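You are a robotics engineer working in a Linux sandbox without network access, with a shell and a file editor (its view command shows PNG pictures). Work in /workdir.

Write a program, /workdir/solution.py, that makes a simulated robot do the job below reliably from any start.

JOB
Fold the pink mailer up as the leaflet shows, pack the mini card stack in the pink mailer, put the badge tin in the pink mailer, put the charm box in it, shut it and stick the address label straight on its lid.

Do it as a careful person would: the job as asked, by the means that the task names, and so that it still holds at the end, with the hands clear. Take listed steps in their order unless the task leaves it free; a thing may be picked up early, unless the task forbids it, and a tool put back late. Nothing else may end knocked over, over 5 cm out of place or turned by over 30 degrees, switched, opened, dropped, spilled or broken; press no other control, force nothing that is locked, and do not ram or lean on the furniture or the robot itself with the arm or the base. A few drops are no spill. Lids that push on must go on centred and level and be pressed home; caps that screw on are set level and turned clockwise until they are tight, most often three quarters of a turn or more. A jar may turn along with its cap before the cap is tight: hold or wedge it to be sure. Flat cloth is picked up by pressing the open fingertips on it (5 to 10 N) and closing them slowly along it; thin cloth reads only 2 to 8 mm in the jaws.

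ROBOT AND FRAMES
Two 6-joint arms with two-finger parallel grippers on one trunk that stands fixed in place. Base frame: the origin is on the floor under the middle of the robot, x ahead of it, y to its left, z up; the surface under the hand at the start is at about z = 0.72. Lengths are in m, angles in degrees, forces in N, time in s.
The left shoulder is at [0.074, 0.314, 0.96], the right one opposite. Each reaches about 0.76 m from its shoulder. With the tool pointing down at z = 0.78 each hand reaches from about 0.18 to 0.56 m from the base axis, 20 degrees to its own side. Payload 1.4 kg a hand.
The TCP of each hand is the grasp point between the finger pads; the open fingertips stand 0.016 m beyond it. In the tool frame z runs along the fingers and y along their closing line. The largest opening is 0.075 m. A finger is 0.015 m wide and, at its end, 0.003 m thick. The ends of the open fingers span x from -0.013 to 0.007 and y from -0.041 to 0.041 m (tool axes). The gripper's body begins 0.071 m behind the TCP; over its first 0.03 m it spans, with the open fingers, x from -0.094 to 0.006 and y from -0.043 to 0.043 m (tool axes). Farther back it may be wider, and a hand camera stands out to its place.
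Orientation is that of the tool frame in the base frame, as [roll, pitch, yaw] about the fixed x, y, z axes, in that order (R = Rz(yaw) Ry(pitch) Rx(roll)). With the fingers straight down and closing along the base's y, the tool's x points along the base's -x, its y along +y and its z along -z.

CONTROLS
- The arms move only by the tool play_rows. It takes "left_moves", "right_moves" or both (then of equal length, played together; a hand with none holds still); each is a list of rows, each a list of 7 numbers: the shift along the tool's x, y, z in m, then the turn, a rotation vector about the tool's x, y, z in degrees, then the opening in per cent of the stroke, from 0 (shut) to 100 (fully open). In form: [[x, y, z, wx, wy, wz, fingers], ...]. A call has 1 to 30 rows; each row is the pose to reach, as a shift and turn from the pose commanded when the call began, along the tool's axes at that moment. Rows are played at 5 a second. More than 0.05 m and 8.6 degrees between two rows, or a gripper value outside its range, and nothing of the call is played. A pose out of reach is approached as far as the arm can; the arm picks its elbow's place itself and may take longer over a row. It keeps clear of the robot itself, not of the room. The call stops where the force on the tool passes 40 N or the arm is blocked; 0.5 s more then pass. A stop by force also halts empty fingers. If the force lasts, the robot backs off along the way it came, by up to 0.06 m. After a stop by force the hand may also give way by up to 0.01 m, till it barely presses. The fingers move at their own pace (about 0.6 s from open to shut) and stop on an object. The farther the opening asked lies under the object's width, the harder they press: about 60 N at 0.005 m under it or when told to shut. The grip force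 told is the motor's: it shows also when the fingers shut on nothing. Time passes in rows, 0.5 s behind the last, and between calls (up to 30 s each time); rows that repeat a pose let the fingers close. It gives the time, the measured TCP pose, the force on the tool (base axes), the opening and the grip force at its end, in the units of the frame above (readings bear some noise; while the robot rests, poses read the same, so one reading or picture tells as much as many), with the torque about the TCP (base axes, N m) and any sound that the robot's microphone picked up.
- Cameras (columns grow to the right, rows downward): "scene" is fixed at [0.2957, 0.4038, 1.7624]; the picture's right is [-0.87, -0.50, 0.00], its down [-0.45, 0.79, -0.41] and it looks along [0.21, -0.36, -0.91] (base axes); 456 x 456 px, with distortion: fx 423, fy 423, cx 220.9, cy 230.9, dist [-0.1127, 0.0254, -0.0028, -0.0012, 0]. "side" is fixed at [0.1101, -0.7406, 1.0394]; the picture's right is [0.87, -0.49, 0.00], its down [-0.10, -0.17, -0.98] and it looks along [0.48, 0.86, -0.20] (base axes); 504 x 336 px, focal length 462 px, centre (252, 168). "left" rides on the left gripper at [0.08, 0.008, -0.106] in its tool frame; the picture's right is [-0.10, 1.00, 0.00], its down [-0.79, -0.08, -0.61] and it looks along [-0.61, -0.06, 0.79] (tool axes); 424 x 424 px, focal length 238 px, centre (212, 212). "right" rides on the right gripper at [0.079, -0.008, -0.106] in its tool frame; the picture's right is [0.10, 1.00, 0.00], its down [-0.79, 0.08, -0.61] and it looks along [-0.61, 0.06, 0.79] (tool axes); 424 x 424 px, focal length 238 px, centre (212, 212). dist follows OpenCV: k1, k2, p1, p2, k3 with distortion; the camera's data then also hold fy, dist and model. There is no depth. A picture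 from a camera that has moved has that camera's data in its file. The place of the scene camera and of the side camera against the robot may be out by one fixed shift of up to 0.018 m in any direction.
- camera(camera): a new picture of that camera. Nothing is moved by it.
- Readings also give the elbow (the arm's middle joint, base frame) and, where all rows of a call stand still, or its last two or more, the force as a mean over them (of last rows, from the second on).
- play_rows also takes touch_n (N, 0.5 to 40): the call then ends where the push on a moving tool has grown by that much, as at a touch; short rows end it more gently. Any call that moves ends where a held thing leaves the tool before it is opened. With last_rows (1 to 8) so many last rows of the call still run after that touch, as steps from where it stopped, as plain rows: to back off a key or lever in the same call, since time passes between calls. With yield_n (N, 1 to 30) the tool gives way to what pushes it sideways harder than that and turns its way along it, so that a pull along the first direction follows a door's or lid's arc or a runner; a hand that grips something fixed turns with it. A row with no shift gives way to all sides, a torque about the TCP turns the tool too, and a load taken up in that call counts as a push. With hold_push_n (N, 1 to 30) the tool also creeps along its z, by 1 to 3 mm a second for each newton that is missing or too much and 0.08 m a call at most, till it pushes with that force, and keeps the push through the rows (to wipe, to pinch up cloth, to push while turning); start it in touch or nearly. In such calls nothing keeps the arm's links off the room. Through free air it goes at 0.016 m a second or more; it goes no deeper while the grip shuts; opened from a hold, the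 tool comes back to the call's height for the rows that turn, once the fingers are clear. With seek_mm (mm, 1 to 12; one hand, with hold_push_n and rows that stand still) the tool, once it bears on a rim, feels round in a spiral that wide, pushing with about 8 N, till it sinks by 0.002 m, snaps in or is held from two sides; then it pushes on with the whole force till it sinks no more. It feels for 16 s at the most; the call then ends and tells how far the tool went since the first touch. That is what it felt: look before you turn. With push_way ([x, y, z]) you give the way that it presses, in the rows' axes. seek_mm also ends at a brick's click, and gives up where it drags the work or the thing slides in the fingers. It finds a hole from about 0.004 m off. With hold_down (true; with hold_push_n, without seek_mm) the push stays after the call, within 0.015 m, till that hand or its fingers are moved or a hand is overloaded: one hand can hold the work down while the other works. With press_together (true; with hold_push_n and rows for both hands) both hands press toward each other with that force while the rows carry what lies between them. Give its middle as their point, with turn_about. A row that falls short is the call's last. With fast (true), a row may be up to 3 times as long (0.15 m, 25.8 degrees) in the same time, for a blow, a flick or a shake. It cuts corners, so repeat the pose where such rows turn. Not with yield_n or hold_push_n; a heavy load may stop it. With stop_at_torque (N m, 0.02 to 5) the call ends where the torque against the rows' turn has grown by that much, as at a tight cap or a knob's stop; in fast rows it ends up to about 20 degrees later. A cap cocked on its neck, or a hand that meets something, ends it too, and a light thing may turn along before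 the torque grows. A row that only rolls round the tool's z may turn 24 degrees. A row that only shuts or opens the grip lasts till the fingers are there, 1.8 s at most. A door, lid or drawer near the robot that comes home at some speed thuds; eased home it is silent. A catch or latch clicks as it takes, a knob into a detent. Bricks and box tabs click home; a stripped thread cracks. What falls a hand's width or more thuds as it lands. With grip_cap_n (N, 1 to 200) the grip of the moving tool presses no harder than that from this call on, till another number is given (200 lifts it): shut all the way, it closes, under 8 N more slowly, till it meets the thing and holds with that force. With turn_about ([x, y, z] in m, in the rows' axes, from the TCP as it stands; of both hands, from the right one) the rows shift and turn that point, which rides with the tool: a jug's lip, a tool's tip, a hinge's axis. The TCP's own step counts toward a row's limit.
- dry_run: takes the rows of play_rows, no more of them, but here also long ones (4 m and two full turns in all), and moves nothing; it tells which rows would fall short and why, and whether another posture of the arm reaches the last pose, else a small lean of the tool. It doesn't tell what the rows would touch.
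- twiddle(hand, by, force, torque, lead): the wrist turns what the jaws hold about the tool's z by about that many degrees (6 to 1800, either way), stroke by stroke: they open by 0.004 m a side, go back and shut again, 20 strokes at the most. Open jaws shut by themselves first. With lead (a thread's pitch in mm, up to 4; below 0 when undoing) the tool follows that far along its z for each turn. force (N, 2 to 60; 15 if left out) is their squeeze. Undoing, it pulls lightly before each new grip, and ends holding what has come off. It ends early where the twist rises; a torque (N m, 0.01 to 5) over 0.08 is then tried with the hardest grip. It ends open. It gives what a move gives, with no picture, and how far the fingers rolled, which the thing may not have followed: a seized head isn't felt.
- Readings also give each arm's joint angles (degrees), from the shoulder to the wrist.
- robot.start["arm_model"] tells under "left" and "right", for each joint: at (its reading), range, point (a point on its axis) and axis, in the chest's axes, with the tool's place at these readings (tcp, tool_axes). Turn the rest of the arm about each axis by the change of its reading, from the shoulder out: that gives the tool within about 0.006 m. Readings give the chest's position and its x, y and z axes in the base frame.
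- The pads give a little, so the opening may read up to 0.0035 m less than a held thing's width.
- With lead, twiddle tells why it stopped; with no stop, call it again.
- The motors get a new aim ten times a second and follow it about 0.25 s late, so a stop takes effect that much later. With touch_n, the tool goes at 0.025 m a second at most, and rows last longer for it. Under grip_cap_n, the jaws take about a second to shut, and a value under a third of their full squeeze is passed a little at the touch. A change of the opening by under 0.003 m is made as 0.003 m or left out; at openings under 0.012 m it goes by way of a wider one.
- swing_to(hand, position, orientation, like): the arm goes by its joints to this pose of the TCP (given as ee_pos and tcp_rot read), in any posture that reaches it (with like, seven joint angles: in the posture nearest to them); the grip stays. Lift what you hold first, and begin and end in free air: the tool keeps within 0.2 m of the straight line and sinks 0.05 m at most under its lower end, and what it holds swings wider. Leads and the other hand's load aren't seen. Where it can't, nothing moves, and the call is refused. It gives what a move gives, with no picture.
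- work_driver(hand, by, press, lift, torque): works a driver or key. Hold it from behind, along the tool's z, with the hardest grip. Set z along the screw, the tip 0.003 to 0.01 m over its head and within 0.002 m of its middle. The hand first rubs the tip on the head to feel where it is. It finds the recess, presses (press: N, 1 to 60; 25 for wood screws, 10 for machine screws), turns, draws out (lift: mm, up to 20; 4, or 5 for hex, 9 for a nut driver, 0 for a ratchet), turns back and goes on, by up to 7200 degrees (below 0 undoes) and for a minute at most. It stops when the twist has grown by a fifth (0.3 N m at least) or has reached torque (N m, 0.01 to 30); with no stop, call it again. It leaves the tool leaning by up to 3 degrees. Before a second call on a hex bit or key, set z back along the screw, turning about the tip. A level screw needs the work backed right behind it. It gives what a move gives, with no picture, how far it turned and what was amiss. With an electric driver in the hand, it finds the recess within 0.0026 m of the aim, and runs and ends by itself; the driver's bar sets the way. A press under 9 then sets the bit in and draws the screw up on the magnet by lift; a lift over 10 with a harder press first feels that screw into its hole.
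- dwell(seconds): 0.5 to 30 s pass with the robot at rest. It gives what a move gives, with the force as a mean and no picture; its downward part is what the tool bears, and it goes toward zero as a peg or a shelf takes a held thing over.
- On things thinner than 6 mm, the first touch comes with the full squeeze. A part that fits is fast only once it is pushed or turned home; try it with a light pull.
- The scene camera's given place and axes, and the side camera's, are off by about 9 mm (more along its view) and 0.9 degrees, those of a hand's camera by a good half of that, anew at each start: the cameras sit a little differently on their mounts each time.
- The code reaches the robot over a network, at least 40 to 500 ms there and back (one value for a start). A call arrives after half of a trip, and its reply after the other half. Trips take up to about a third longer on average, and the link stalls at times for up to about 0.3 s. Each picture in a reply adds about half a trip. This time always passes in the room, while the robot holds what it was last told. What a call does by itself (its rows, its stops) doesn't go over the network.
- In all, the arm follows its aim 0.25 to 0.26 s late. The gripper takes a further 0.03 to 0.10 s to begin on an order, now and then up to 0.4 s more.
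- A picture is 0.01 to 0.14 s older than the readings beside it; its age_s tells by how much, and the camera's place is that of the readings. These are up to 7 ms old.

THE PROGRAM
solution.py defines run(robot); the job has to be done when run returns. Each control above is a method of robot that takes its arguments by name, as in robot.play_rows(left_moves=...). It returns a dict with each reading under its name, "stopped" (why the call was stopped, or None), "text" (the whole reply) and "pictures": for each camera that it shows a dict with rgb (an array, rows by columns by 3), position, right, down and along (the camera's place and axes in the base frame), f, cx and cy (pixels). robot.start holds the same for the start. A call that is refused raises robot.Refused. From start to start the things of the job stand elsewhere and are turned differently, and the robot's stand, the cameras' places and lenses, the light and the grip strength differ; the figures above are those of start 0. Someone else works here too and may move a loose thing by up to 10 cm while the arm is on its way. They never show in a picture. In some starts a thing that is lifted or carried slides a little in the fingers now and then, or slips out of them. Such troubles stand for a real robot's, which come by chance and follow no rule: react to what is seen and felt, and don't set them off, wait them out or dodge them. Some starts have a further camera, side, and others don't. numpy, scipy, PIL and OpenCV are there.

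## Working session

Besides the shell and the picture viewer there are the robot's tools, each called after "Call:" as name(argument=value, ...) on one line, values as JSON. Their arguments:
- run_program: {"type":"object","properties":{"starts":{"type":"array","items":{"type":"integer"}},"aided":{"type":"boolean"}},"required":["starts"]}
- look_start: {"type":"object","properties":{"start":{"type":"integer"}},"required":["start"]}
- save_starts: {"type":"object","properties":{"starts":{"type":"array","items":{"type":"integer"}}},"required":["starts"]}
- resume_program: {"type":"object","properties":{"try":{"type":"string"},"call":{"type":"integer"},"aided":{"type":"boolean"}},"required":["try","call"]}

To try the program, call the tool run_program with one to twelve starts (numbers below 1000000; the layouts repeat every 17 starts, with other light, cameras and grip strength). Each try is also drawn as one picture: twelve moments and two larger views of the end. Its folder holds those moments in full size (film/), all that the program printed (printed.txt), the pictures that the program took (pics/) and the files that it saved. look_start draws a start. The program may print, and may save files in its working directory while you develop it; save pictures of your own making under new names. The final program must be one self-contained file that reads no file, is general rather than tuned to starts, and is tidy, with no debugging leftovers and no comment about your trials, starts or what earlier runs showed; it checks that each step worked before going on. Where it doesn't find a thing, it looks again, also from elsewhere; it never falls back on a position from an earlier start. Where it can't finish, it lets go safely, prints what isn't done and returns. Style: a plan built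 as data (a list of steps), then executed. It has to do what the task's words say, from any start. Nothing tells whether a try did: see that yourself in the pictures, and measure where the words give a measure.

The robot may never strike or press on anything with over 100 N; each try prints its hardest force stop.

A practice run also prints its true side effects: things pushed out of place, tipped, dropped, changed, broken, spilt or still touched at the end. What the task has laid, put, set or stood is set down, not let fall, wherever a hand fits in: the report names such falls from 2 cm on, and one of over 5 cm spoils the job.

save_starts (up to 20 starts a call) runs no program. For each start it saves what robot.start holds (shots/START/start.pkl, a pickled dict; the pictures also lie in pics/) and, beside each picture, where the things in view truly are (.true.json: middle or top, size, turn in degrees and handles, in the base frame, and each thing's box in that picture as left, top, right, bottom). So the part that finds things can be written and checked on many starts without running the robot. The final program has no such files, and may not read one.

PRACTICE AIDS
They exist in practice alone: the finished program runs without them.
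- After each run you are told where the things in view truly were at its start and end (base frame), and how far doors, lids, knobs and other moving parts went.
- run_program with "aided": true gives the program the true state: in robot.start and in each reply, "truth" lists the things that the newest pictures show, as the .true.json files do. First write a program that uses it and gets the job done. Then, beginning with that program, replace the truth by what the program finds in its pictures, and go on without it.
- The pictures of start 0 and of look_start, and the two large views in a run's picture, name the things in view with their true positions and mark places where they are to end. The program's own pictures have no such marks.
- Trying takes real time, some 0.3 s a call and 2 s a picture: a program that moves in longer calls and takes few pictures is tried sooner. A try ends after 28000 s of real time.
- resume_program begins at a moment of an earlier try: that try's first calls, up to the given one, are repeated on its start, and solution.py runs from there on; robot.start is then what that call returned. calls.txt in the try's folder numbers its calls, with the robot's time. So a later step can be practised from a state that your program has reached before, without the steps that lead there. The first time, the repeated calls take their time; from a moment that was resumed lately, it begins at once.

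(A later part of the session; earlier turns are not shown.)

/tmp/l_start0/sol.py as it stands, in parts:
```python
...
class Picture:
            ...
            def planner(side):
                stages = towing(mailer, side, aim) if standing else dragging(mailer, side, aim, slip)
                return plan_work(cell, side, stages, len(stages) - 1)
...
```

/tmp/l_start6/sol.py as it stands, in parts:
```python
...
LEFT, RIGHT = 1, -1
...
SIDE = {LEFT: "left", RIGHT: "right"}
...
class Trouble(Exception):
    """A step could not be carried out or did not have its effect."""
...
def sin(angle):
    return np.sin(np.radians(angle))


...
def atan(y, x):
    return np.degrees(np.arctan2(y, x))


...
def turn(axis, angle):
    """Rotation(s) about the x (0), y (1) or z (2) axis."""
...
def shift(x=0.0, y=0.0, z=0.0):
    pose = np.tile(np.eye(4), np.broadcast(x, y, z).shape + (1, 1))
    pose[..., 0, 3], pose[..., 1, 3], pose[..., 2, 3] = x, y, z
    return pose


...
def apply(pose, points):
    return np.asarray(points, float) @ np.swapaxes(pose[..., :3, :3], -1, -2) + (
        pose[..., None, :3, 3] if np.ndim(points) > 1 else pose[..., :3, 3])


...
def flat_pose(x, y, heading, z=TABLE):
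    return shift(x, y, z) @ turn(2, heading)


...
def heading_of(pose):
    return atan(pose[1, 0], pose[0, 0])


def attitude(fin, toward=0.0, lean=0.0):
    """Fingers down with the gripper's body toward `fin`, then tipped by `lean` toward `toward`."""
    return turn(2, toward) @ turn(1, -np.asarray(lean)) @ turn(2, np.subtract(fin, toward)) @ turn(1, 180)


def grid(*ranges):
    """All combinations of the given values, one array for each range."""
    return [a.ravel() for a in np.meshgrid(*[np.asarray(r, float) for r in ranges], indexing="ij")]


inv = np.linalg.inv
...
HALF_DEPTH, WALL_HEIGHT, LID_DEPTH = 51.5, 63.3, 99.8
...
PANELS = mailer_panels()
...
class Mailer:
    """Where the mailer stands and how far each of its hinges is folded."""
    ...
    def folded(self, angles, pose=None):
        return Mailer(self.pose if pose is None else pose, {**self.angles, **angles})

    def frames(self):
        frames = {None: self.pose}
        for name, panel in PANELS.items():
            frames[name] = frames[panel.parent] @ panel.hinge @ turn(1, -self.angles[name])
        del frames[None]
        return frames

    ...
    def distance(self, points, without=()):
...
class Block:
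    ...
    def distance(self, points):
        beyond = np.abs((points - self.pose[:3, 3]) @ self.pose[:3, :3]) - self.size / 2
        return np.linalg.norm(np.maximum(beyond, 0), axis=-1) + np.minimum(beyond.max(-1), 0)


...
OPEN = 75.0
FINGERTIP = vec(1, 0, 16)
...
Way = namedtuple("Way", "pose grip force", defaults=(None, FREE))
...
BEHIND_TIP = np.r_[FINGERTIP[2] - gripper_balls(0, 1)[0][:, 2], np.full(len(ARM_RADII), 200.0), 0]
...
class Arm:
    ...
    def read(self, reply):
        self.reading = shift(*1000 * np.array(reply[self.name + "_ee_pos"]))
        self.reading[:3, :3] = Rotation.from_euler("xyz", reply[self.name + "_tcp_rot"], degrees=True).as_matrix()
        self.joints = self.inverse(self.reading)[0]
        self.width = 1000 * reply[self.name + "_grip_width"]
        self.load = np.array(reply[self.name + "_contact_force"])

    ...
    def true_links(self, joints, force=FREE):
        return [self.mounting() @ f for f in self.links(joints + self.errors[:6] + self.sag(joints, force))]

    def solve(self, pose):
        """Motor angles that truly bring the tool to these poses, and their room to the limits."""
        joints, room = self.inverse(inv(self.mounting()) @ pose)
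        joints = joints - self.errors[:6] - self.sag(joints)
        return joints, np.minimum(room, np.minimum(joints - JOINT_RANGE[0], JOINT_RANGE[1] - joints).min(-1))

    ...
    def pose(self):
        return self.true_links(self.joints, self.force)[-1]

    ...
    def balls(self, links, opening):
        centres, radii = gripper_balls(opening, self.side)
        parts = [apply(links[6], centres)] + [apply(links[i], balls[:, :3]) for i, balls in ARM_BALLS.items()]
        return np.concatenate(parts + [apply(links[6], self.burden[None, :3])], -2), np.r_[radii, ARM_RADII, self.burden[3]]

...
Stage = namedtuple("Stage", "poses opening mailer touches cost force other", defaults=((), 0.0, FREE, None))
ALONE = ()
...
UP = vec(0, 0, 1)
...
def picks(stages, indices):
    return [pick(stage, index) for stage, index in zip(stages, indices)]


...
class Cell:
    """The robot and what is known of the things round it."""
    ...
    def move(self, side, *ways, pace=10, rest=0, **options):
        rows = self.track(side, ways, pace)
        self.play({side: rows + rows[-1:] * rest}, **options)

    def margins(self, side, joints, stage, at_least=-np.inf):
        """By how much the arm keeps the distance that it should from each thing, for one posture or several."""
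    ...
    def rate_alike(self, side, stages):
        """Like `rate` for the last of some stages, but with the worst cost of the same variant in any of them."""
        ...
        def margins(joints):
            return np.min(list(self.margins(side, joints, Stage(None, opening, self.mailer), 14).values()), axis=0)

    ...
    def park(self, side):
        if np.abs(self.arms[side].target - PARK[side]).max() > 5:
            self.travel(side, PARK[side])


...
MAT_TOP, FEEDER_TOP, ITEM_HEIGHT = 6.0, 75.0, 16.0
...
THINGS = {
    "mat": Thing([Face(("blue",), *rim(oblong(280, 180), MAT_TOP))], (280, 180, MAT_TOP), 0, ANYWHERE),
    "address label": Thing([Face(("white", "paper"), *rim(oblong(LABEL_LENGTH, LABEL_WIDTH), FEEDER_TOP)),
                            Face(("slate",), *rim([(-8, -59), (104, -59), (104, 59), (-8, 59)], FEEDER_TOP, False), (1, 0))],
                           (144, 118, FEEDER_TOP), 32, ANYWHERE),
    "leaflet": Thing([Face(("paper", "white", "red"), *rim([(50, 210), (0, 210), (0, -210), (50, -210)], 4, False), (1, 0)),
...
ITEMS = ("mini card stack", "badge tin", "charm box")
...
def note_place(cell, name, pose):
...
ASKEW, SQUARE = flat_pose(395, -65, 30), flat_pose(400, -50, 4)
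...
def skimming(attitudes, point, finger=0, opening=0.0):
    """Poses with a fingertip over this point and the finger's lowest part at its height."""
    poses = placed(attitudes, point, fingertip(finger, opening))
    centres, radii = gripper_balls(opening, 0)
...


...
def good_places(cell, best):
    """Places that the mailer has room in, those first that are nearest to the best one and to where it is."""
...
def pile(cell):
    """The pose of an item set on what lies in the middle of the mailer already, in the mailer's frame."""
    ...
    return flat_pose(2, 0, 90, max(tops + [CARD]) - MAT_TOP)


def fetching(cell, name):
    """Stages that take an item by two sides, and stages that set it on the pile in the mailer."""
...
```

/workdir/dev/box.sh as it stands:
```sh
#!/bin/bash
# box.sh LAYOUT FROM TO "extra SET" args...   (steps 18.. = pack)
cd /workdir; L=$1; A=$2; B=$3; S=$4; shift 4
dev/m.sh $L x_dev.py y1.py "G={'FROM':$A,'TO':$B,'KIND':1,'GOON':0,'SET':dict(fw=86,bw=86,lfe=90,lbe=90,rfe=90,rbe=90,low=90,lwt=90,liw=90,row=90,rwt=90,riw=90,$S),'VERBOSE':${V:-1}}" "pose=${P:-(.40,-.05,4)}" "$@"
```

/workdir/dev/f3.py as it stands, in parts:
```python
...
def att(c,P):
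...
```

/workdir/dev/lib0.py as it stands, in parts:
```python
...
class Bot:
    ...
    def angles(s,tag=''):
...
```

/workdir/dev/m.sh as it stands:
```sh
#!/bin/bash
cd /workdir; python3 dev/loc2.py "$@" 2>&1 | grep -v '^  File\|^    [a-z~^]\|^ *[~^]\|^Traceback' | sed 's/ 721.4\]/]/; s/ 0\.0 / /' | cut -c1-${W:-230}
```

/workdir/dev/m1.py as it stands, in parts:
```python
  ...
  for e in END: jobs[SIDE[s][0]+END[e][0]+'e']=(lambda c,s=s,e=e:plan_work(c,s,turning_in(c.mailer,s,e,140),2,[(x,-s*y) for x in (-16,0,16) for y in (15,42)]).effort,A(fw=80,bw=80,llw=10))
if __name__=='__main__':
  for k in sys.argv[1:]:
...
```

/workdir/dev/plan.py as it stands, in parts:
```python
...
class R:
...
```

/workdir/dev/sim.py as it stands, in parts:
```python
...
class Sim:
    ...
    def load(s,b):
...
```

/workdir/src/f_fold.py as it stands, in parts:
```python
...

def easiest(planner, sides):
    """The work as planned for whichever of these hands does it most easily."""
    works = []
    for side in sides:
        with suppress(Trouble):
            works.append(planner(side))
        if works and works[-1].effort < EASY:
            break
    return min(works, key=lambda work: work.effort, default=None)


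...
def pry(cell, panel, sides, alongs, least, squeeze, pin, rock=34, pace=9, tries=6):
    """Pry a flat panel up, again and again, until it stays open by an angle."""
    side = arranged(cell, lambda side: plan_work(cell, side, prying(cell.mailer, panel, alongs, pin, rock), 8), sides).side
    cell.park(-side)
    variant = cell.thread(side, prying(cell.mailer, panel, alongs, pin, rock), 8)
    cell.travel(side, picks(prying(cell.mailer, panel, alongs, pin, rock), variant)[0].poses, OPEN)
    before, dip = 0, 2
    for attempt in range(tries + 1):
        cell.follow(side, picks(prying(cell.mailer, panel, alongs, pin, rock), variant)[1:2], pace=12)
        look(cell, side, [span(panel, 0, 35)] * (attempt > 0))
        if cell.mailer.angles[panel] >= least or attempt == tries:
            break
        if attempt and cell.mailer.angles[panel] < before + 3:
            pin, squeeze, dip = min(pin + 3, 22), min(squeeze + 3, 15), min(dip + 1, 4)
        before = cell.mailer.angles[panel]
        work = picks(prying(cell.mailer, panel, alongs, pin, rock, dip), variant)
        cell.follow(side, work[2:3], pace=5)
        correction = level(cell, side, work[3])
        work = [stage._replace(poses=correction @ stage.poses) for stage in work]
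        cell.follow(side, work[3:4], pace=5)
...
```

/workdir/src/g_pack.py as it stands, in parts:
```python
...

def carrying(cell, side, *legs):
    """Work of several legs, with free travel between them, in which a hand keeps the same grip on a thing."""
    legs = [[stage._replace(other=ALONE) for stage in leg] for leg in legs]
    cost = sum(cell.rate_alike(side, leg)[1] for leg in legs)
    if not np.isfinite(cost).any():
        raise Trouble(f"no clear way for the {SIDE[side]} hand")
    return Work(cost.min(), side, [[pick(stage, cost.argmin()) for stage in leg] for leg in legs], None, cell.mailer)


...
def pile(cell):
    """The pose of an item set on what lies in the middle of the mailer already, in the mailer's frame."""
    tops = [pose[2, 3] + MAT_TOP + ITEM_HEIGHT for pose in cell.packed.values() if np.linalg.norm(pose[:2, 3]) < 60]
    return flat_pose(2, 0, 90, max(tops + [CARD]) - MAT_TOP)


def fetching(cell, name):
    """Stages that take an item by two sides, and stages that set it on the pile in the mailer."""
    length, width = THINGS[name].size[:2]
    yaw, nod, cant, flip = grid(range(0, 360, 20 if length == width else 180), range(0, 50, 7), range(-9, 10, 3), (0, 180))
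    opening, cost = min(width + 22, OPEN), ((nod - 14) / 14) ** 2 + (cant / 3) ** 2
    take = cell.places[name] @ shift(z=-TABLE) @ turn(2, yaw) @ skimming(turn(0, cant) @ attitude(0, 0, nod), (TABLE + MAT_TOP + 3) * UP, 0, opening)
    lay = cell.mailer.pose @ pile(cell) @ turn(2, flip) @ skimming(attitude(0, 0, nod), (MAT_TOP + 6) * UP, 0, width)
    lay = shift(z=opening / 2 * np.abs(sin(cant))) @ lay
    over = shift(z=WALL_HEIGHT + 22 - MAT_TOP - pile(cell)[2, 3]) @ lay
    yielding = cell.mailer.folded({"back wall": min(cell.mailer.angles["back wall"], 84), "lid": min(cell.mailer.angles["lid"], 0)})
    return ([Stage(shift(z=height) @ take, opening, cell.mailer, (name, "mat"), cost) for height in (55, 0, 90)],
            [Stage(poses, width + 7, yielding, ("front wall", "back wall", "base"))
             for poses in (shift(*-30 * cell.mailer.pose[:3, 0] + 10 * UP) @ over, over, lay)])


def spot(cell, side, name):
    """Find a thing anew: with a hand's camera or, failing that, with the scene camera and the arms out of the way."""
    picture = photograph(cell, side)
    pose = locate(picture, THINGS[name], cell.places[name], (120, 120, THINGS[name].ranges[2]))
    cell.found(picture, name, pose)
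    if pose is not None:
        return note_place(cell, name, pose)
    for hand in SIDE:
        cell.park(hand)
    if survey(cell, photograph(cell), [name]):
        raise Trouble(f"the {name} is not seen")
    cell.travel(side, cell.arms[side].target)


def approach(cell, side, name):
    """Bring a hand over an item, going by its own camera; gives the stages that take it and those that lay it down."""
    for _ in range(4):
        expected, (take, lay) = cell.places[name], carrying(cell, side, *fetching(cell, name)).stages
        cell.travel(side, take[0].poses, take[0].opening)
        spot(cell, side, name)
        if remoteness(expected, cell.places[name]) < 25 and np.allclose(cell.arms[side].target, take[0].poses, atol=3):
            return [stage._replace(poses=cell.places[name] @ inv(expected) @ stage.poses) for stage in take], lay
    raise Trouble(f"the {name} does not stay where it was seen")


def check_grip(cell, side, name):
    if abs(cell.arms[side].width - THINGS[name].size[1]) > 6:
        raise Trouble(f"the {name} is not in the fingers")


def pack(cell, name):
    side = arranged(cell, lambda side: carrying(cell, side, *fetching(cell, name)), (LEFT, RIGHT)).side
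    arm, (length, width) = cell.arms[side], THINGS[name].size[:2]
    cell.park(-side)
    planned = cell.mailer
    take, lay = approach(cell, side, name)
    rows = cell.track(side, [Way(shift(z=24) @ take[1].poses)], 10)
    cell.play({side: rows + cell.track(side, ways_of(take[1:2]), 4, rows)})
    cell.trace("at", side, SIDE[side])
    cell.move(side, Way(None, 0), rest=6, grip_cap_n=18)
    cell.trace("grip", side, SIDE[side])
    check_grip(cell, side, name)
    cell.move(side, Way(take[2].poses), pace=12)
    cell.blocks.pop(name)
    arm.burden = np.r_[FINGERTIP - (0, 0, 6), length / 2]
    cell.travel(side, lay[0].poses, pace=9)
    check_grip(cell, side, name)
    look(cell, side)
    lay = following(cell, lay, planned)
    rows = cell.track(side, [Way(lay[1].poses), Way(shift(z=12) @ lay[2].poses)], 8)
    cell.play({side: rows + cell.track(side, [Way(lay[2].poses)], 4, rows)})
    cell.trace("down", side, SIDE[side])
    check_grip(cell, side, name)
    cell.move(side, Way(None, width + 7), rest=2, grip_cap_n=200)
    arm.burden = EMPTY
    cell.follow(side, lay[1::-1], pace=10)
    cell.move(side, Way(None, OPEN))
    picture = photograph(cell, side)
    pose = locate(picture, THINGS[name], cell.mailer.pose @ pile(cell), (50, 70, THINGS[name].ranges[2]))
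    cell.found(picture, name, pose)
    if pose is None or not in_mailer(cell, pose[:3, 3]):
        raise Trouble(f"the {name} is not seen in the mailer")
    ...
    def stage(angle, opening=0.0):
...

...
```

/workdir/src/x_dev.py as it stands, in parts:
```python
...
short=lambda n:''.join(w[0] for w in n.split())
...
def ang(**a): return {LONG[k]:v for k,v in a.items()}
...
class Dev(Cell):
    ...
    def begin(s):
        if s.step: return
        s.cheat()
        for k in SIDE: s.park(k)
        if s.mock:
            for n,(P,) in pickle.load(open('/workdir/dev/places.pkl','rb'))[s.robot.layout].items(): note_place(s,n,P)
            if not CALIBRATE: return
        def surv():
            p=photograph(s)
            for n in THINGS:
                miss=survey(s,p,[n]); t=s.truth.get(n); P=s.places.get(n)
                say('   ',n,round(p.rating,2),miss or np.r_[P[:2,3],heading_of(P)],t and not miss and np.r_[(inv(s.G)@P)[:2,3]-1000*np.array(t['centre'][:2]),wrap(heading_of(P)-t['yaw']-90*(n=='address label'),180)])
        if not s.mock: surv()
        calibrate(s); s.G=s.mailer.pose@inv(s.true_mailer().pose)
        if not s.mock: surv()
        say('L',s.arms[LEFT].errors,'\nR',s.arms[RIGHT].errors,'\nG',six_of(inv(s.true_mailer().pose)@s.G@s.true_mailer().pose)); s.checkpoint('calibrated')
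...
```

```bash
cd /workdir; cat > dev/t3.py <<'E'
from f3 import *
PL=pickle.load(open('/workdir/dev/places.pkl','rb'))
BOX=ang(fw=86,bw=86,lfe=90,lbe=90,rfe=90,rbe=90,low=90,lwt=90,liw=90,row=90,rwt=90,riw=90,llw=10)
def setup(l,pose=None,**a):
    c=Cell(R(l)); 
    for n,(P,) in PL[l].items(): note_place(c,n,P)
    c.mailer=Mailer(flat_pose(*pose) if pose else SQUARE,{**BOX,**ang(**a)}); return c
def worst(c,side,stages):
    w={}
    for j,st in enumerate(stages):
        q,room=c.arms[side].solve(st.poses)
        for n,v in {**c.margins(side,q,st),'room':room-9}.items():
            if v<w.get(n,(-1,))[0]: w[n]=(round(float(v)),j)
    return w
if __name__=='__main__':
  for l in range(17):
    c=setup(l); o=f'{l:2d} '
    for n in ITEMS:
        take,lay=[[s._replace(other=ALONE) for s in leg] for leg in fetching(c,n)]
        a,b=c.rate_alike(LEFT,take)[1],c.rate_alike(LEFT,lay)[1]; i=(a+b).argmin()
        o+=f'| r{np.linalg.norm(c.places[n][:2,3]-(74,314)):.0f} {a[i]:.0f}+{b[i]:.0f} '+(f'{att(c,lay[2].poses[i])} {worst(c,LEFT,picks(take+lay,[i]*6))}'.replace("'",'').replace(' ','') if n==ITEMS[0] else '')
        c.packed[n]=pile(c); c.blocks.pop(n)
    print(o)
E
python3 dev/t3.py
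```

```text
 0 | r611 inf+inf 90/90/0{room:(-67,2),mailer:(-104,5)}| r523 inf+inf | r472 5+9 
 1 | r558 inf+inf 90/90/0{room:(-47,2),badgetin:(-12,1),mailer:(-104,5)}| r465 10+inf | r386 5+9 
 2 | r490 inf+inf 90/90/0{room:(-30,3),badgetin:(-3,1),mailer:(-104,5)}| r437 11+inf | r358 5+9 
 3 | r398 inf+inf 90/90/0{mailer:(-137,1),room:(-30,3)}| r315 10+inf | r221 5+9 
 4 | r480 inf+inf 90/90/0{room:(-30,3),mailer:(-104,5)}| r390 10+inf | r302 5+9 
 5 | r405 10+inf 90/90/0{room:(-30,3),mailer:(-104,5)}| r492 10+inf | r585 inf+inf 
 6 | r471 inf+inf 90/90/0{room:(-30,3),mailer:(-104,5)}| r505 inf+inf | r508 5+9 
 7 | r349 10+inf 90/90/0{room:(-30,3),mailer:(-104,5)}| r279 10+inf | r188 5+9 
 8 | r332 inf+inf 90/90/0{room:(-30,3),mailer:(-104,5)}| r386 18+inf | r476 5+9 
 9 | r300 10+inf 90/90/0{room:(-30,3),mailer:(-104,5)}| r392 10+inf | r478 5+9 
10 | r287 10+inf 90/90/0{room:(-30,3),mailer:(-104,5)}| r377 10+inf | r452 5+9 
11 | r534 inf+inf 90/90/0{room:(-40,2),badgetin:(-11,1),mailer:(-104,5)}| r444 10+inf | r356 5+9 
12 | r283 10+inf 90/90/0{room:(-30,3),mailer:(-104,5)}| r375 10+inf | r457 5+9 
13 | r357 16+inf 90/90/0{room:(-30,3),mailer:(-104,5)}| r430 10+inf | r524 5+9 
14 | r348 10+inf 90/90/0{room:(-30,3),mailer:(-104,5)}| r337 10+inf | r300 5+9 
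15 | r217 10+inf 90/90/0{room:(-30,3),mailer:(-104,5)}| r309 10+inf | r396 5+9 
16 | r422 inf+inf 90/90/0{mailer:(-215,1),room:(-31,0)}| r364 inf+inf | r373 5+9 
```

```bash
cd /workdir; cat > dev/t1.py <<'E'
from t3 import *
c=setup(10); n=ITEMS[0]; take,lay=fetching(c,n); why(c,LEFT,lay)
c.packed[n]=pile(c); take,lay=fetching(c,ITEMS[1]); why(c,LEFT,lay)
for l,n in((6,0),(6,1),(8,0),(16,0),(16,1),(2,0),(0,0)):
    c=setup(l); print(l,n,{k:np.r_[c.places[k][:2,3],heading_of(c.places[k])].round().tolist() for k in ITEMS}); why(c,LEFT,fetching(c,ITEMS[n])[0][1:2])
E
python3 dev/t1.py | sed "s/'//g"
```

```text
     0 reach 112 free 112 {} [(-90/-90/7, 0), (-90/-90/7, 0), (-90/-90/14, 0)]
     1 reach 98 free 98 {} [(-90/-90/7, 0), (-90/-90/7, 0), (-90/-90/14, 0)]
     2 reach 112 free 12 {mailer: -9} [(-90/-90/0, 20), (-90/-90/0, 20), (-90/-90/0, 20)]
     0 reach 1008 free 1008 {} [(-90/-90/7, 0), (-90/-90/49, 0), (-90/-90/35, 0)]
     1 reach 882 free 882 {} [(-90/-90/14, 0), (-90/-90/7, 0), (-90/-90/7, 0)]
     2 reach 1008 free 126 {mailer: -7} [(-90/-90/0, 15), (-90/-90/0, 15), (-90/-90/0, 15)]
6 0 {mini card stack: [535.0, 410.0, 20.0], badge tin: [579.0, 329.0, 6.0], charm box: [576.0, 234.0, 11.0]}
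     0 reach 98 free 98 {} [(16/16/14, 0), (16/16/14, 0), (16/16/7, 0)]
6 1 {mini card stack: [535.0, 410.0, 20.0], badge tin: [579.0, 329.0, 6.0], charm box: [576.0, 234.0, 11.0]}
     0 reach 860 free 860 {} [(2/2/14, 0), (2/2/14, 0), (-78/-78/14, 0)]
8 0 {mini card stack: [360.0, 145.0, 112.0], badge tin: [440.0, 191.0, 98.0], charm box: [534.0, 190.0, 103.0]}
     0 reach 112 free 106 {} [(-72/-72/14, 0), (-72/-72/14, 0), (-72/-72/21, 0)]
16 0 {mini card stack: [438.0, 100.0, -175.0], badge tin: [416.0, 190.0, 171.0], charm box: [445.0, 280.0, 176.0]}
     0 reach 112 free 0 {badge tin: -1, mailer: -30} []
16 1 {mini card stack: [438.0, 100.0, -175.0], badge tin: [416.0, 190.0, 171.0], charm box: [445.0, 280.0, 176.0]}
     0 reach 1226 free 1186 {} [(-33/-33/14, 0), (-33/-33/14, 0), (67/67/14, 0)]
2 0 {mini card stack: [551.0, 203.0, -61.0], badge tin: [478.0, 147.0, -75.0], charm box: [384.0, 135.0, -70.0]}
     0 reach 100 free 100 {} [(-65/-65/14, 0), (-65/-65/14, 0), (-65/-65/7, 0)]
0 0 {mini card stack: [682.0, 254.0, -122.0], badge tin: [597.0, 292.0, -136.0], charm box: [543.0, 369.0, -131.0]}
     0 reach 2 free 2 {badge tin: 0} [(58/46/50, 16), (58/46/50, 16)]
```

```bash
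cd /workdir; cat > dev/t1.py <<'E'
from t3 import *
c=setup(10); n=ITEMS[0]; take,lay=fetching(c,n); st=lay[2]; arm=c.arms[LEFT]
yaw, nod, cant, flip = grid((0,180), range(0, 50, 7), range(-9, 10, 3), (0, 180))
for i in np.flatnonzero((yaw==0)&(cant==0)&(flip==180)):
    q,room=arm.solve(st.poses[i]); C,r=arm.balls(arm.true_links(q),st.opening); o=[]
    for nme,f in st.mailer.frames().items():
        d=st.mailer.distance(C,[k for k in PANELS if k!=nme])-r; k=np.argmin(d+100*(BEHIND_TIP<75)*(nme in st.touches))
        if d[k]<10: o.append((short(nme),round(d[k]),apply(inv(st.poses[i]),C[k]).round().tolist()))
    print(nod[i],att(c,st.poses[i]),round(room),apply(inv(c.mailer.pose)@st.poses[i],FINGERTIP),o)
E
python3 dev/t1.py | sed "s/'//g; s/\.0//g"
```

```text
0 -90/-90/0 6 [ 2.  -0.   8.8] [(l, 2, [-98, 41, -162]), (tf, 5, [-98, 41, -162]), (rfe, 5, [-80, -34, -46]), (rbe, 4, [-80, 33, -46]), (row, 5, [-80, 33, -46]), (rwt, 2, [-80, 33, -46]), (riw, 2, [-80, 33, -46])]
7 -90/-90/7 18 [2.  0.  9.3] [(l, 4, [-3, 41, -47]), (tf, -6, [-97, 42, -162])]
14 -90/-90/14 30 [2.  0.  9.9] [(l, 4, [-3, 41, -47]), (tf, -6, [-96, 43, -162])]
21 -90/-90/21 42 [ 2.   0.  10.4] [(l, 4, [-3, 41, -47]), (tf, -6, [-96, 44, -162])]
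28 -90/-90/28 53 [ 2.  0. 11.] [(l, 4, [-3, 41, -47]), (tf, -6, [-96, 44, -162])]
35 -90/-90/35 52 [ 2.   0.  11.6] [(l, 4, [-3, 41, -47]), (tf, -6, [-96, 44, -162])]
42 -90/-90/42 46 [ 2.   0.  12.1] [(l, 4, [-3, 41, -47]), (tf, -6, [-96, 43, -162])]
49 -90/-90/49 41 [ 2.   0.  12.7] [(l, 5, [-3, 41, -47]), (tf, -5, [-97, 42, -162]), (lwt, 8, [-7, 30, -69]), (liw, 8, [-7, 30, -69])]
```

```bash
cd /workdir; python3 - <<'E'
s=open('src/g_pack.py').read(); i=s.index('def fetching'); j=s.index('def spot')
s=s[:i]+'''def fetching(cell, name):
    """Stages that take an item by two sides, and stages that set it on the pile in the mailer, leaning away from the lid."""
    length, width = THINGS[name].size[:2]
    yaw, nod, cant, fin = grid(range(0, 360, 20 if length == width else 180), range(0, 57, 7), range(-9, 10, 3), (90, -90))
    opening, cost = min(width + 22, OPEN), ((nod - 14) / 14) ** 2 + (cant / 3) ** 2
    take = cell.places[name] @ turn(2, yaw) @ skimming(turn(0, cant) @ attitude(0, 0, nod), (MAT_TOP + 3) * UP, 0, opening)
    lay = cell.mailer.pose @ shift(*pile(cell)[:3, 3]) @ skimming(turn(1, -7) @ attitude(fin, fin, nod), (MAT_TOP + 5) * UP, 0, width)
    lay = shift(z=opening / 2 * np.abs(sin(cant))) @ lay
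    over = shift(z=WALL_HEIGHT + 22 - MAT_TOP - pile(cell)[2, 3]) @ shift(*-6 * cell.mailer.pose[:3, 0]) @ lay
    yielding = cell.mailer.folded({"lid": min(cell.mailer.angles["lid"], 0) - 4})
    return ([Stage(shift(z=height) @ take @ shift(z=-back), opening, cell.mailer, (name, "mat"), cost) for height, back in ((15, 40), (0, 0), (12, 0), (30, 55))],
            [Stage(poses, width + 7, yielding, ("front wall", "back wall", "base"))
             for poses in (shift(*-25 * cell.mailer.pose[:3, 0] + 10 * UP) @ over, over, lay)])


'''+s[j:]
s=s.replace("flat_pose(2, 0, 90,","flat_pose(7, 0, 90,").replace("[Way(shift(z=24) @ take[1].poses)], 10)","[Way(shift(z=8) @ take[1].poses @ shift(z=-16))], 10)").replace("cell.move(side, Way(take[2].poses), pace=12)","cell.move(side, *[Way(stage.poses) for stage in take[2:]], pace=12)")
open('src/g_pack.py','w').write(s)
s=open('dev/t3.py').read()
s=s.replace("{**BOX,**ang(**a)}); return c","{**BOX,**ang(**a)})\n    if not pose:\n        flat=c.mailer=c.mailer.folded(ang(low=0,lwt=0,liw=0,row=0,rwt=0,riw=0)); c.mailer=Mailer(good_places(c,SQUARE)[0],{**BOX,**ang(**a)})\n    return c").replace("[i]*6","[i]*7").replace("o=f'{l:2d} '","o=f'{l:2d} {np.r_[c.mailer.pose[:2,3],heading_of(c.mailer.pose)].round()}'").replace("c=setup(l); o","c=setup(l,bw=BW); o").replace("if __name__","BW=float(sys.argv[1]) if sys.argv[1:] else 86\nif __name__")
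open('dev/t3.py','w').write(s)
E
python3 dev/t3.py 90
```

```text
 0 [385. -50.   0.]| r611 inf+inf 90/0/7{room:(-70,3),mailer:(-63,6)}| r523 2+21 | r472 0+3 
 1 [400. -50.   5.]| r558 11+30 -90/-0/7{room:(-4,3),mailer:(-11,6)}| r465 0+22 | r386 0+3 
 2 [340. -90.  25.]| r490 0+32 -90/-45/10{mailer:(-11,6)}| r437 0+22 | r358 0+3 
 3 [ 370. -130.   20.]| r398 0+33 -91/-64/16{mailer:(-12,6)}| r315 0+22 | r221 0+3 
 4 [400. -50.   5.]| r480 0+32 -90/-45/10{mailer:(-11,6)}| r390 0+22 | r302 0+3 
 5 [370. -70.  10.]| r405 0+32 -90/-45/10{mailer:(-11,6)}| r492 0+22 | r585 inf+inf 
 6 [400. -50.   5.]| r471 0+32 -90/-45/10{mailer:(-11,6)}| r505 1+21 | r508 0+3 
 7 [ 415. -150.   10.]| r349 0+35 -91/-72/22{room:(-5,5),mailer:(-12,6)}| r279 0+24 | r188 1+4 
 8 [ 445. -150.    0.]| r332 10+35 -92/-77/29{room:(-3,5),mailer:(-12,6)}| r386 1+26 | r476 1+4 
 9 [385. -70.  10.]| r300 0+32 -90/-45/10{mailer:(-11,6)}| r392 0+22 | r478 0+3 
10 [415.  10.  10.]| r287 2+32 -90/-0/7{mailer:(-11,6)}| r377 1+22 | r452 0+4 
11 [370. -50.  15.]| r534 5+31 -90/-45/10{room:(-3,3),mailer:(-11,6)}| r444 0+22 | r356 0+3 
12 [385. -30.   0.]| r283 2+32 -90/-0/7{mailer:(-11,6)}| r375 1+22 | r457 1+3 
13 [340. -70.  25.]| r357 0+32 -90/-45/10{mailer:(-11,6)}| r430 0+22 | r524 1+3 
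14 [385. -50.   0.]| r348 2+32 -90/-0/7{mailer:(-11,6)}| r337 1+22 | r300 1+3 
15 [400. -50.   5.]| r217 0+32 -90/-45/10{mailer:(-11,6)}| r309 0+22 | r396 0+3 
16 [325. -70.  15.]| r422 0+32 -90/-45/10{mailer:(-11,6)}| r364 0+22 | r373 0+3 
```

```bash
cd /workdir; cat > dev/t1.py <<'E'
from t3 import *
for l,n in((0,0),(5,2),(1,0)):
    c=setup(l); P=c.places[ITEMS[n]]; print(l,np.r_[P[:2,3],heading_of(P)].round(),'radial',round(atan(P[1,3]-314,P[0,3]-74)))
    for yaw in (0,180,90,270)[:2+2*(n==2)]:
      for cant in (0,-6,6,-12,12):
        nod=np.arange(0,71,7.); take=P@turn(2,yaw)@skimming(turn(0,cant)@attitude(0,0,nod),9*UP,0,75)
        r=c.arms[LEFT].solve(take)[1]
        if r.max()>-6: print('  ',yaw,cant,r.round(),c.arms[LEFT].solve(shift(z=30)@take@shift(z=-55))[1].round()[5:])
E
python3 dev/t1.py | sed 's/\. */ /g'
```

```text
0 [ 682 254 -122 ] radial -6
   180 0 [-55 -47 -40 -33 -26 -20 -18 -18 -18 -18 -2 ] [-20 -18 -18 -18 -18 -0 ]
   180 -6 [-44 -36 -28 -21 -18 -18 -18 -8 3 8 10 ] [-18 -16 4 8 11 9 ]
   180 -12 [-33 -24 -18 -18 -18 0 8 11 14 16 13 ] [ 9 14 17 20 17 9 ]
5 [644 182 80 ] radial -13
   270 0 [-53 -37 -21 -18 10 25 39 52 59 45 32 ] [37 55 70 60 44 29 ]
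   270 -6 [-53 -37 -21 -18 10 25 39 52 59 45 32 ] [37 55 70 61 45 29 ]
   270 6 [-53 -38 -22 -18 10 25 39 51 60 46 32 ] [36 54 69 61 45 29 ]
   270 -12 [-53 -37 -21 -18 10 25 39 52 59 45 32 ] [36 55 66 61 45 29 ]
   270 12 [-54 -39 -23 -18 9 24 38 51 60 46 32 ] [35 53 63 61 46 30 ]
1 [ 611 164 -114 ] radial -16
   0 12 [ 14 12 9 4 -18 -18 -18 -23 -34 -45 -57 ] [-18 -23 -33 -44 -56 -68 ]
   180 -6 [-18 -18 -18 -7 -3 -2 -4 -18 -18 -18 -18 ] [-18 -18 -18 -18 -18 -25 ]
   180 -12 [  4 9 12 14 15 15 14 12 8 -2 -18 ] [ 14 12 9 -1 -18 -18 ]
```

```bash
cd /workdir; python3 - <<'E'
s=open('src/g_pack.py').read(); i=s.index('def fetching'); j=s.index('def spot')
s=s[:i]+'''def fetching(cell, name, lengthwise):
    """Stages that take an item by two sides, and stages that set it on the pile in the mailer, leaning away from the lid."""
    width, disc = THINGS[name].size[0 if lengthwise else 1], not THINGS[name].ranges[2]
    yaw, nod, cant, fin = grid(range(90 * lengthwise, 360, 30 if disc else 180), range(0, 64, 7), range(-12, 13, 3), (90, -90))
    opening, cost = min(width + 20, OPEN), ((nod - 14) / 14) ** 2 + (cant / 2.5) ** 2 + 8 * lengthwise
    take = skimming(turn(0, cant) @ attitude(0, 0, nod), (MAT_TOP + 3) * UP, 0, opening)
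    take = cell.places[name] @ turn(2, yaw) @ shift(z=-0.4 * np.abs(cant)) @ take
    lay = skimming(turn(1, -7) @ attitude(fin, fin, np.minimum(nod, 42)), (MAT_TOP + 5) * UP, 0, width)
    lay = cell.mailer.pose @ shift(*pile(cell)[:3, 3]) @ lay
    over = shift(z=WALL_HEIGHT + 22 - MAT_TOP - pile(cell)[2, 3] + np.maximum(nod - 42, 0)) @ shift(*-6 * cell.mailer.pose[:3, 0]) @ lay
    yielding = cell.mailer.folded({"front wall": 84, "lid": min(cell.mailer.angles["lid"], 0) - 4})
    return ([Stage(shift(z=height) @ take @ shift(z=-back), opening, cell.mailer, (name, "mat"), cost)
             for height, back in ((15, 40), (0, 0), (12, 0), (30, 55))],
            [Stage(poses, width + SLACK, yielding, ("front wall", "back wall", "base"))
             for poses in (shift(*-25 * cell.mailer.pose[:3, 0] + 10 * UP) @ over, over, lay)])


def plan_packing(cell, side, name):
    length, width = THINGS[name].size[:2]
    work = easiest(lambda lengthwise: carrying(cell, side, *fetching(cell, name, lengthwise)), (False, True)[:1 + (width < length < OPEN - 10)])
    if work is None:
        raise Trouble(f"the {SIDE[side]} hand cannot get at the {name}")
    return work


'''+s[j:]
s=s.replace("def carrying(","SLACK = 7.0\n\n\ndef carrying(")
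s=s.replace("carrying(cell, side, *fetching(cell, name)).stages","plan_packing(cell, side, name).stages").replace("lambda side: carrying(cell, side, *fetching(cell, name))","lambda side: plan_packing(cell, side, name)")
s=s.replace('''def check_grip(cell, side, name):
    if abs(cell.arms[side].width - THINGS[name].size[1]) > 6:
        raise Trouble(f"the {name} is not in the fingers")


''','').replace('''    arm, (length, width) = cell.arms[side], THINGS[name].size[:2]
    cell.park(-side)
    planned = cell.mailer
    take, lay = approach(cell, side, name)
''','''    cell.park(-side)
    take, lay = approach(cell, side, name)
    arm, planned = cell.arms[side], lay[0].mailer

    def check_grip():
        if abs(arm.width + SLACK - lay[0].opening) > 6:
            raise Trouble(f"the {name} is not in the fingers")

''').replace("check_grip(cell, side, name)","check_grip()").replace("length / 2]","THINGS[name].size[0] / 2]").replace("Way(None, width + 7)","Way(None, lay[0].opening)")
open('src/g_pack.py','w').write(s)
s=open('src/f_fold.py').read()
s=s.replace('''def easiest(planner, sides):
    """The work as planned for whichever of these hands does it most easily."""
    works = []
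    for side in sides:
        with suppress(Trouble):
            works.append(planner(side))''','''def easiest(planner, options):
    """Some work, planned with whichever of these options makes it easiest; None if none makes it possible."""
    works = []
    for option in options:
        with suppress(Trouble):
            works.append(planner(option))''')
open('src/f_fold.py','w').write(s)
s=open('dev/t3.py').read(); i=s.index("if __name__")
s=s[:i]+'''if __name__=='__main__':
  for l in (0,1,3,5,8,11,16):
    c=setup(l,bw=BW); o=f'{l:2d} {np.r_[c.mailer.pose[:2,3],heading_of(c.mailer.pose)].round()}'
    for n in ITEMS:
        t=time.time(); w=plan_packing(c,LEFT,n); T=w.stages[0][1].poses; o+=f"| {w.effort:.0f} {time.time()-t:.1f}s cant {np.degrees(np.arcsin(T[2,1])):.0f} {att(c,w.stages[1][2].poses)} {worst(c,LEFT,sum(w.stages,[]))}".replace("'",'')
        c.packed[n]=pile(c); c.blocks.pop(n)
    print(o)
'''
open('dev/t3.py','w').write(s)
E
python3 dev/t3.py 90; dev/box.sh 0 18 21 "llw=10" film=3 mu_table=.5 mu_finger=.8 | grep -v '^   thread' | sed 's/fw=86.*//' | cut -c1-200
```

```text
   SOUND #3 a click
>> pack mini card stack
   found #6 mini card stack 1 [0. 0. 0.]
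#7 t12 at tip[303.2 282.9  16.8] err[ 0.6 -0.7  1.7] F[-17.   5.   2.] w74.0 lag [7. 0.] | [400.  -50. ] 4.0 
#8 t14 grip tip[303.3 283.5  16.4] err[ 0.8 -0.1  1.3] F[-15.8   4.9   2.2] w55.4 lag [6. 0.] | [400.  -50. ] 4.0 
#12 t30 down tip[ 9.6 -3.6 23.4] err[ 2.6 -3.6  8.8] F[-2.4  1.5  5.7] w54.9 lag [17.  2.] | [400.  -50. ] 4.0 
   found #17 mini card stack 1 [0. 0. 0.]
#17 t36 done | [400.  -50. ] 4.0 
   things mcs[ 9. -2. 11.] -89/0 bt[220. 327.  14.] 40/0 cb[172. 408.  14.] 45/0 al[  72. -280.   75.] 54/0
>> pack badge tin
   found #21 badge tin 1 [0. 0. 0.]
#22 t45 at tip[220.6 327.7  10.2] err[0.2 0.3 0.4] F[-15.3   0.1   0.6] w72.0 lag [6. 0.] | [400.  -50. ] 4.0 
#23 t48 grip tip[220.8 328.   10.1] err[0.4 0.6 0.3] F[-15.2   0.9   0.7] w51.9 lag [5. 0.] | [400.  -50. ] 4.0 
#26 t59 down tip[ 6.5  0.8 27.2] err[-0.5  0.8 -1. ] F[ 0.3 -1.7  2.4] w51.9 lag [7. 1.] | [400.  -50. ] 4.0 
   found #31 badge tin 1 [  0.    0.  -29.9]
#31 t65 done | [400.  -50. ] 4.0 
   things mcs[ 9. -2. 11.] -89/0 bt[ 6.  1. 27.] -60/0 cb[172. 408.  14.] 45/0 al[  72. -280.   75.] 54/0
>> pack charm box
   found #35 charm box 1 [0. 0. 0.]
#36 t73 at tip[172.  408.5  10.2] err[0.1 0.5 0.4] F[-7.5 -0.9  1.6] w62.0 lag [5. 0.] | [400.  -50. ] 4.0 
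#37 t75 grip tip[172.2 408.8  10.1] err[0.4 0.8 0.3] F[-8.  -0.7  1.8] w42.0 lag [5. 0.] | [400.  -50. ] 4.0 
#40 t86 down tip[ 6.6  0.8 42.6] err[-0.4  0.8 -1. ] F[-0.  -1.9  2.8] w42.0 lag [7. 1.] | [400.  -50. ] 4.0 
   found #45 charm box 1 [0. 0. 0.]
#45 t91 done | [400.  -50. ] 4.0 
   things mcs[ 9. -2. 11.] -89/0 bt[ 6.  1. 27.] -60/0 cb[ 7.  1. 43.] 89/0 al[  72. -280.   75.] 54/0
near {'d': 0.058, 'who': ('left_f-1_0', 'beam'), 'call': 18} hits [('lf-1_0', 'badge tin'), ('lf-1_0', 'charm box'), ('lf-1_0', 'mini card stack'), ('lf1_0', 'badge tin'), ('lf1_0', 'charm box'), ('lfTraceback (most recent call last):
  File "/workdir/dev/t3.py", line 23, in <module>
    t=time.time(); w=plan_packing(c,LEFT,n); T=w.stages[0][1].poses; o+=f"| {w.effort:.0f} {time.time()-t:.1f}s cant {np.degrees(np.arcsin(T[2,1])):.0f} {att(c,w.stages[1][2].poses)} {worst(c,LEFT,sum(w.stages,[]))}".replace("'",'')
                     ~~~~~~~~~~~~^^^^^^^^^^
  File "/tmp/sol.py", line 1707, in plan_packing
    raise Trouble(f"the {SIDE[side]} hand cannot get at the {name}")
sol.Trouble: the left hand cannot get at the mini card stack
```

```bash
cd /workdir; sed -i 's/for l in (0,1,3,5,8,11,16)/for l in (1,3,5,8,11,16)/' dev/t3.py; python3 dev/t3.py 90 | cut -c1-220; cat > dev/t1.py <<'E'
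from t3 import *
c=setup(0,bw=90); take,lay=fetching(c,ITEMS[0],0); why(c,LEFT,take,1)
yaw, nod, cant, fin = grid(range(0, 360, 180), range(0, 64, 7), range(-12, 13, 3), (90, -90))
for i in np.flatnonzero((yaw==0)&(cant==0)&(fin==-90)): print(nod[i],worst(c,LEFT,picks([s._replace(other=ALONE) for s in lay],[i]*3)))
E
python3 dev/t1.py
```

```text
 1 [400. -50.   5.]| 48 0.1s cant -9 -91/-64/16 {room: (-5, 3), badge tin: (-2, 1), mailer: (-12, 6)}| 22 1.0s cant 0 -90/-45/10 {mailer: (-9, 6)}| 3 0.2s cant 0 -91/-64/16 {mailer: (-3, 6)}
 3 [ 370. -130.   20.]| 33 0.2s cant 0 -91/-64/16 {mailer: (-12, 6)}| 22 0.9s cant 0 -91/-64/16 {mailer: (-9, 6)}| 3 0.2s cant 0 -91/-64/16 {mailer: (-3, 6)}
     0 reach 26 free 26 {} [('61/54/56', 15)]
     1 reach 18 free 6 {'badge tin': -2} [('62/50/50', 21)]
     2 reach 18 free 12 {} [('61/54/56', 19)]
     3 reach 26 free 26 {} [('61/53/49', 15)]
0.0 {'mailer': (-14, 2)}
7.0 {'mailer': (-14, 2)}
14.0 {'mailer': (-14, 2)}
21.0 {'mailer': (-14, 2)}
28.0 {'mailer': (-18, 2)}
35.0 {'mailer': (-24, 2)}
42.0 {'mailer': (-30, 2)}
49.0 {'mailer': (-30, 2)}
56.0 {'mailer': (-30, 2)}
63.0 {'mailer': (-30, 2)}Traceback (most recent call last):
  File "/workdir/dev/t3.py", line 23, in <module>
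    t=time.time(); w=plan_packing(c,LEFT,n); T=w.stages[0][1].poses; o+=f"| {w.effort:.0f} {time.time()-t:.1f}s cant {np.degrees(np.arcsin(T[2,1])):.0f} {att(c,w.stages[1][2].poses)} {worst(c,LEFT,sum(w.stages,[]))}".replace("'",'')
                     ~~~~~~~~~~~~^^^^^^^^^^
  File "/tmp/sol.py", line 1707, in plan_packing
    raise Trouble(f"the {SIDE[side]} hand cannot get at the {name}")
sol.Trouble: the left hand cannot get at the charm box
```

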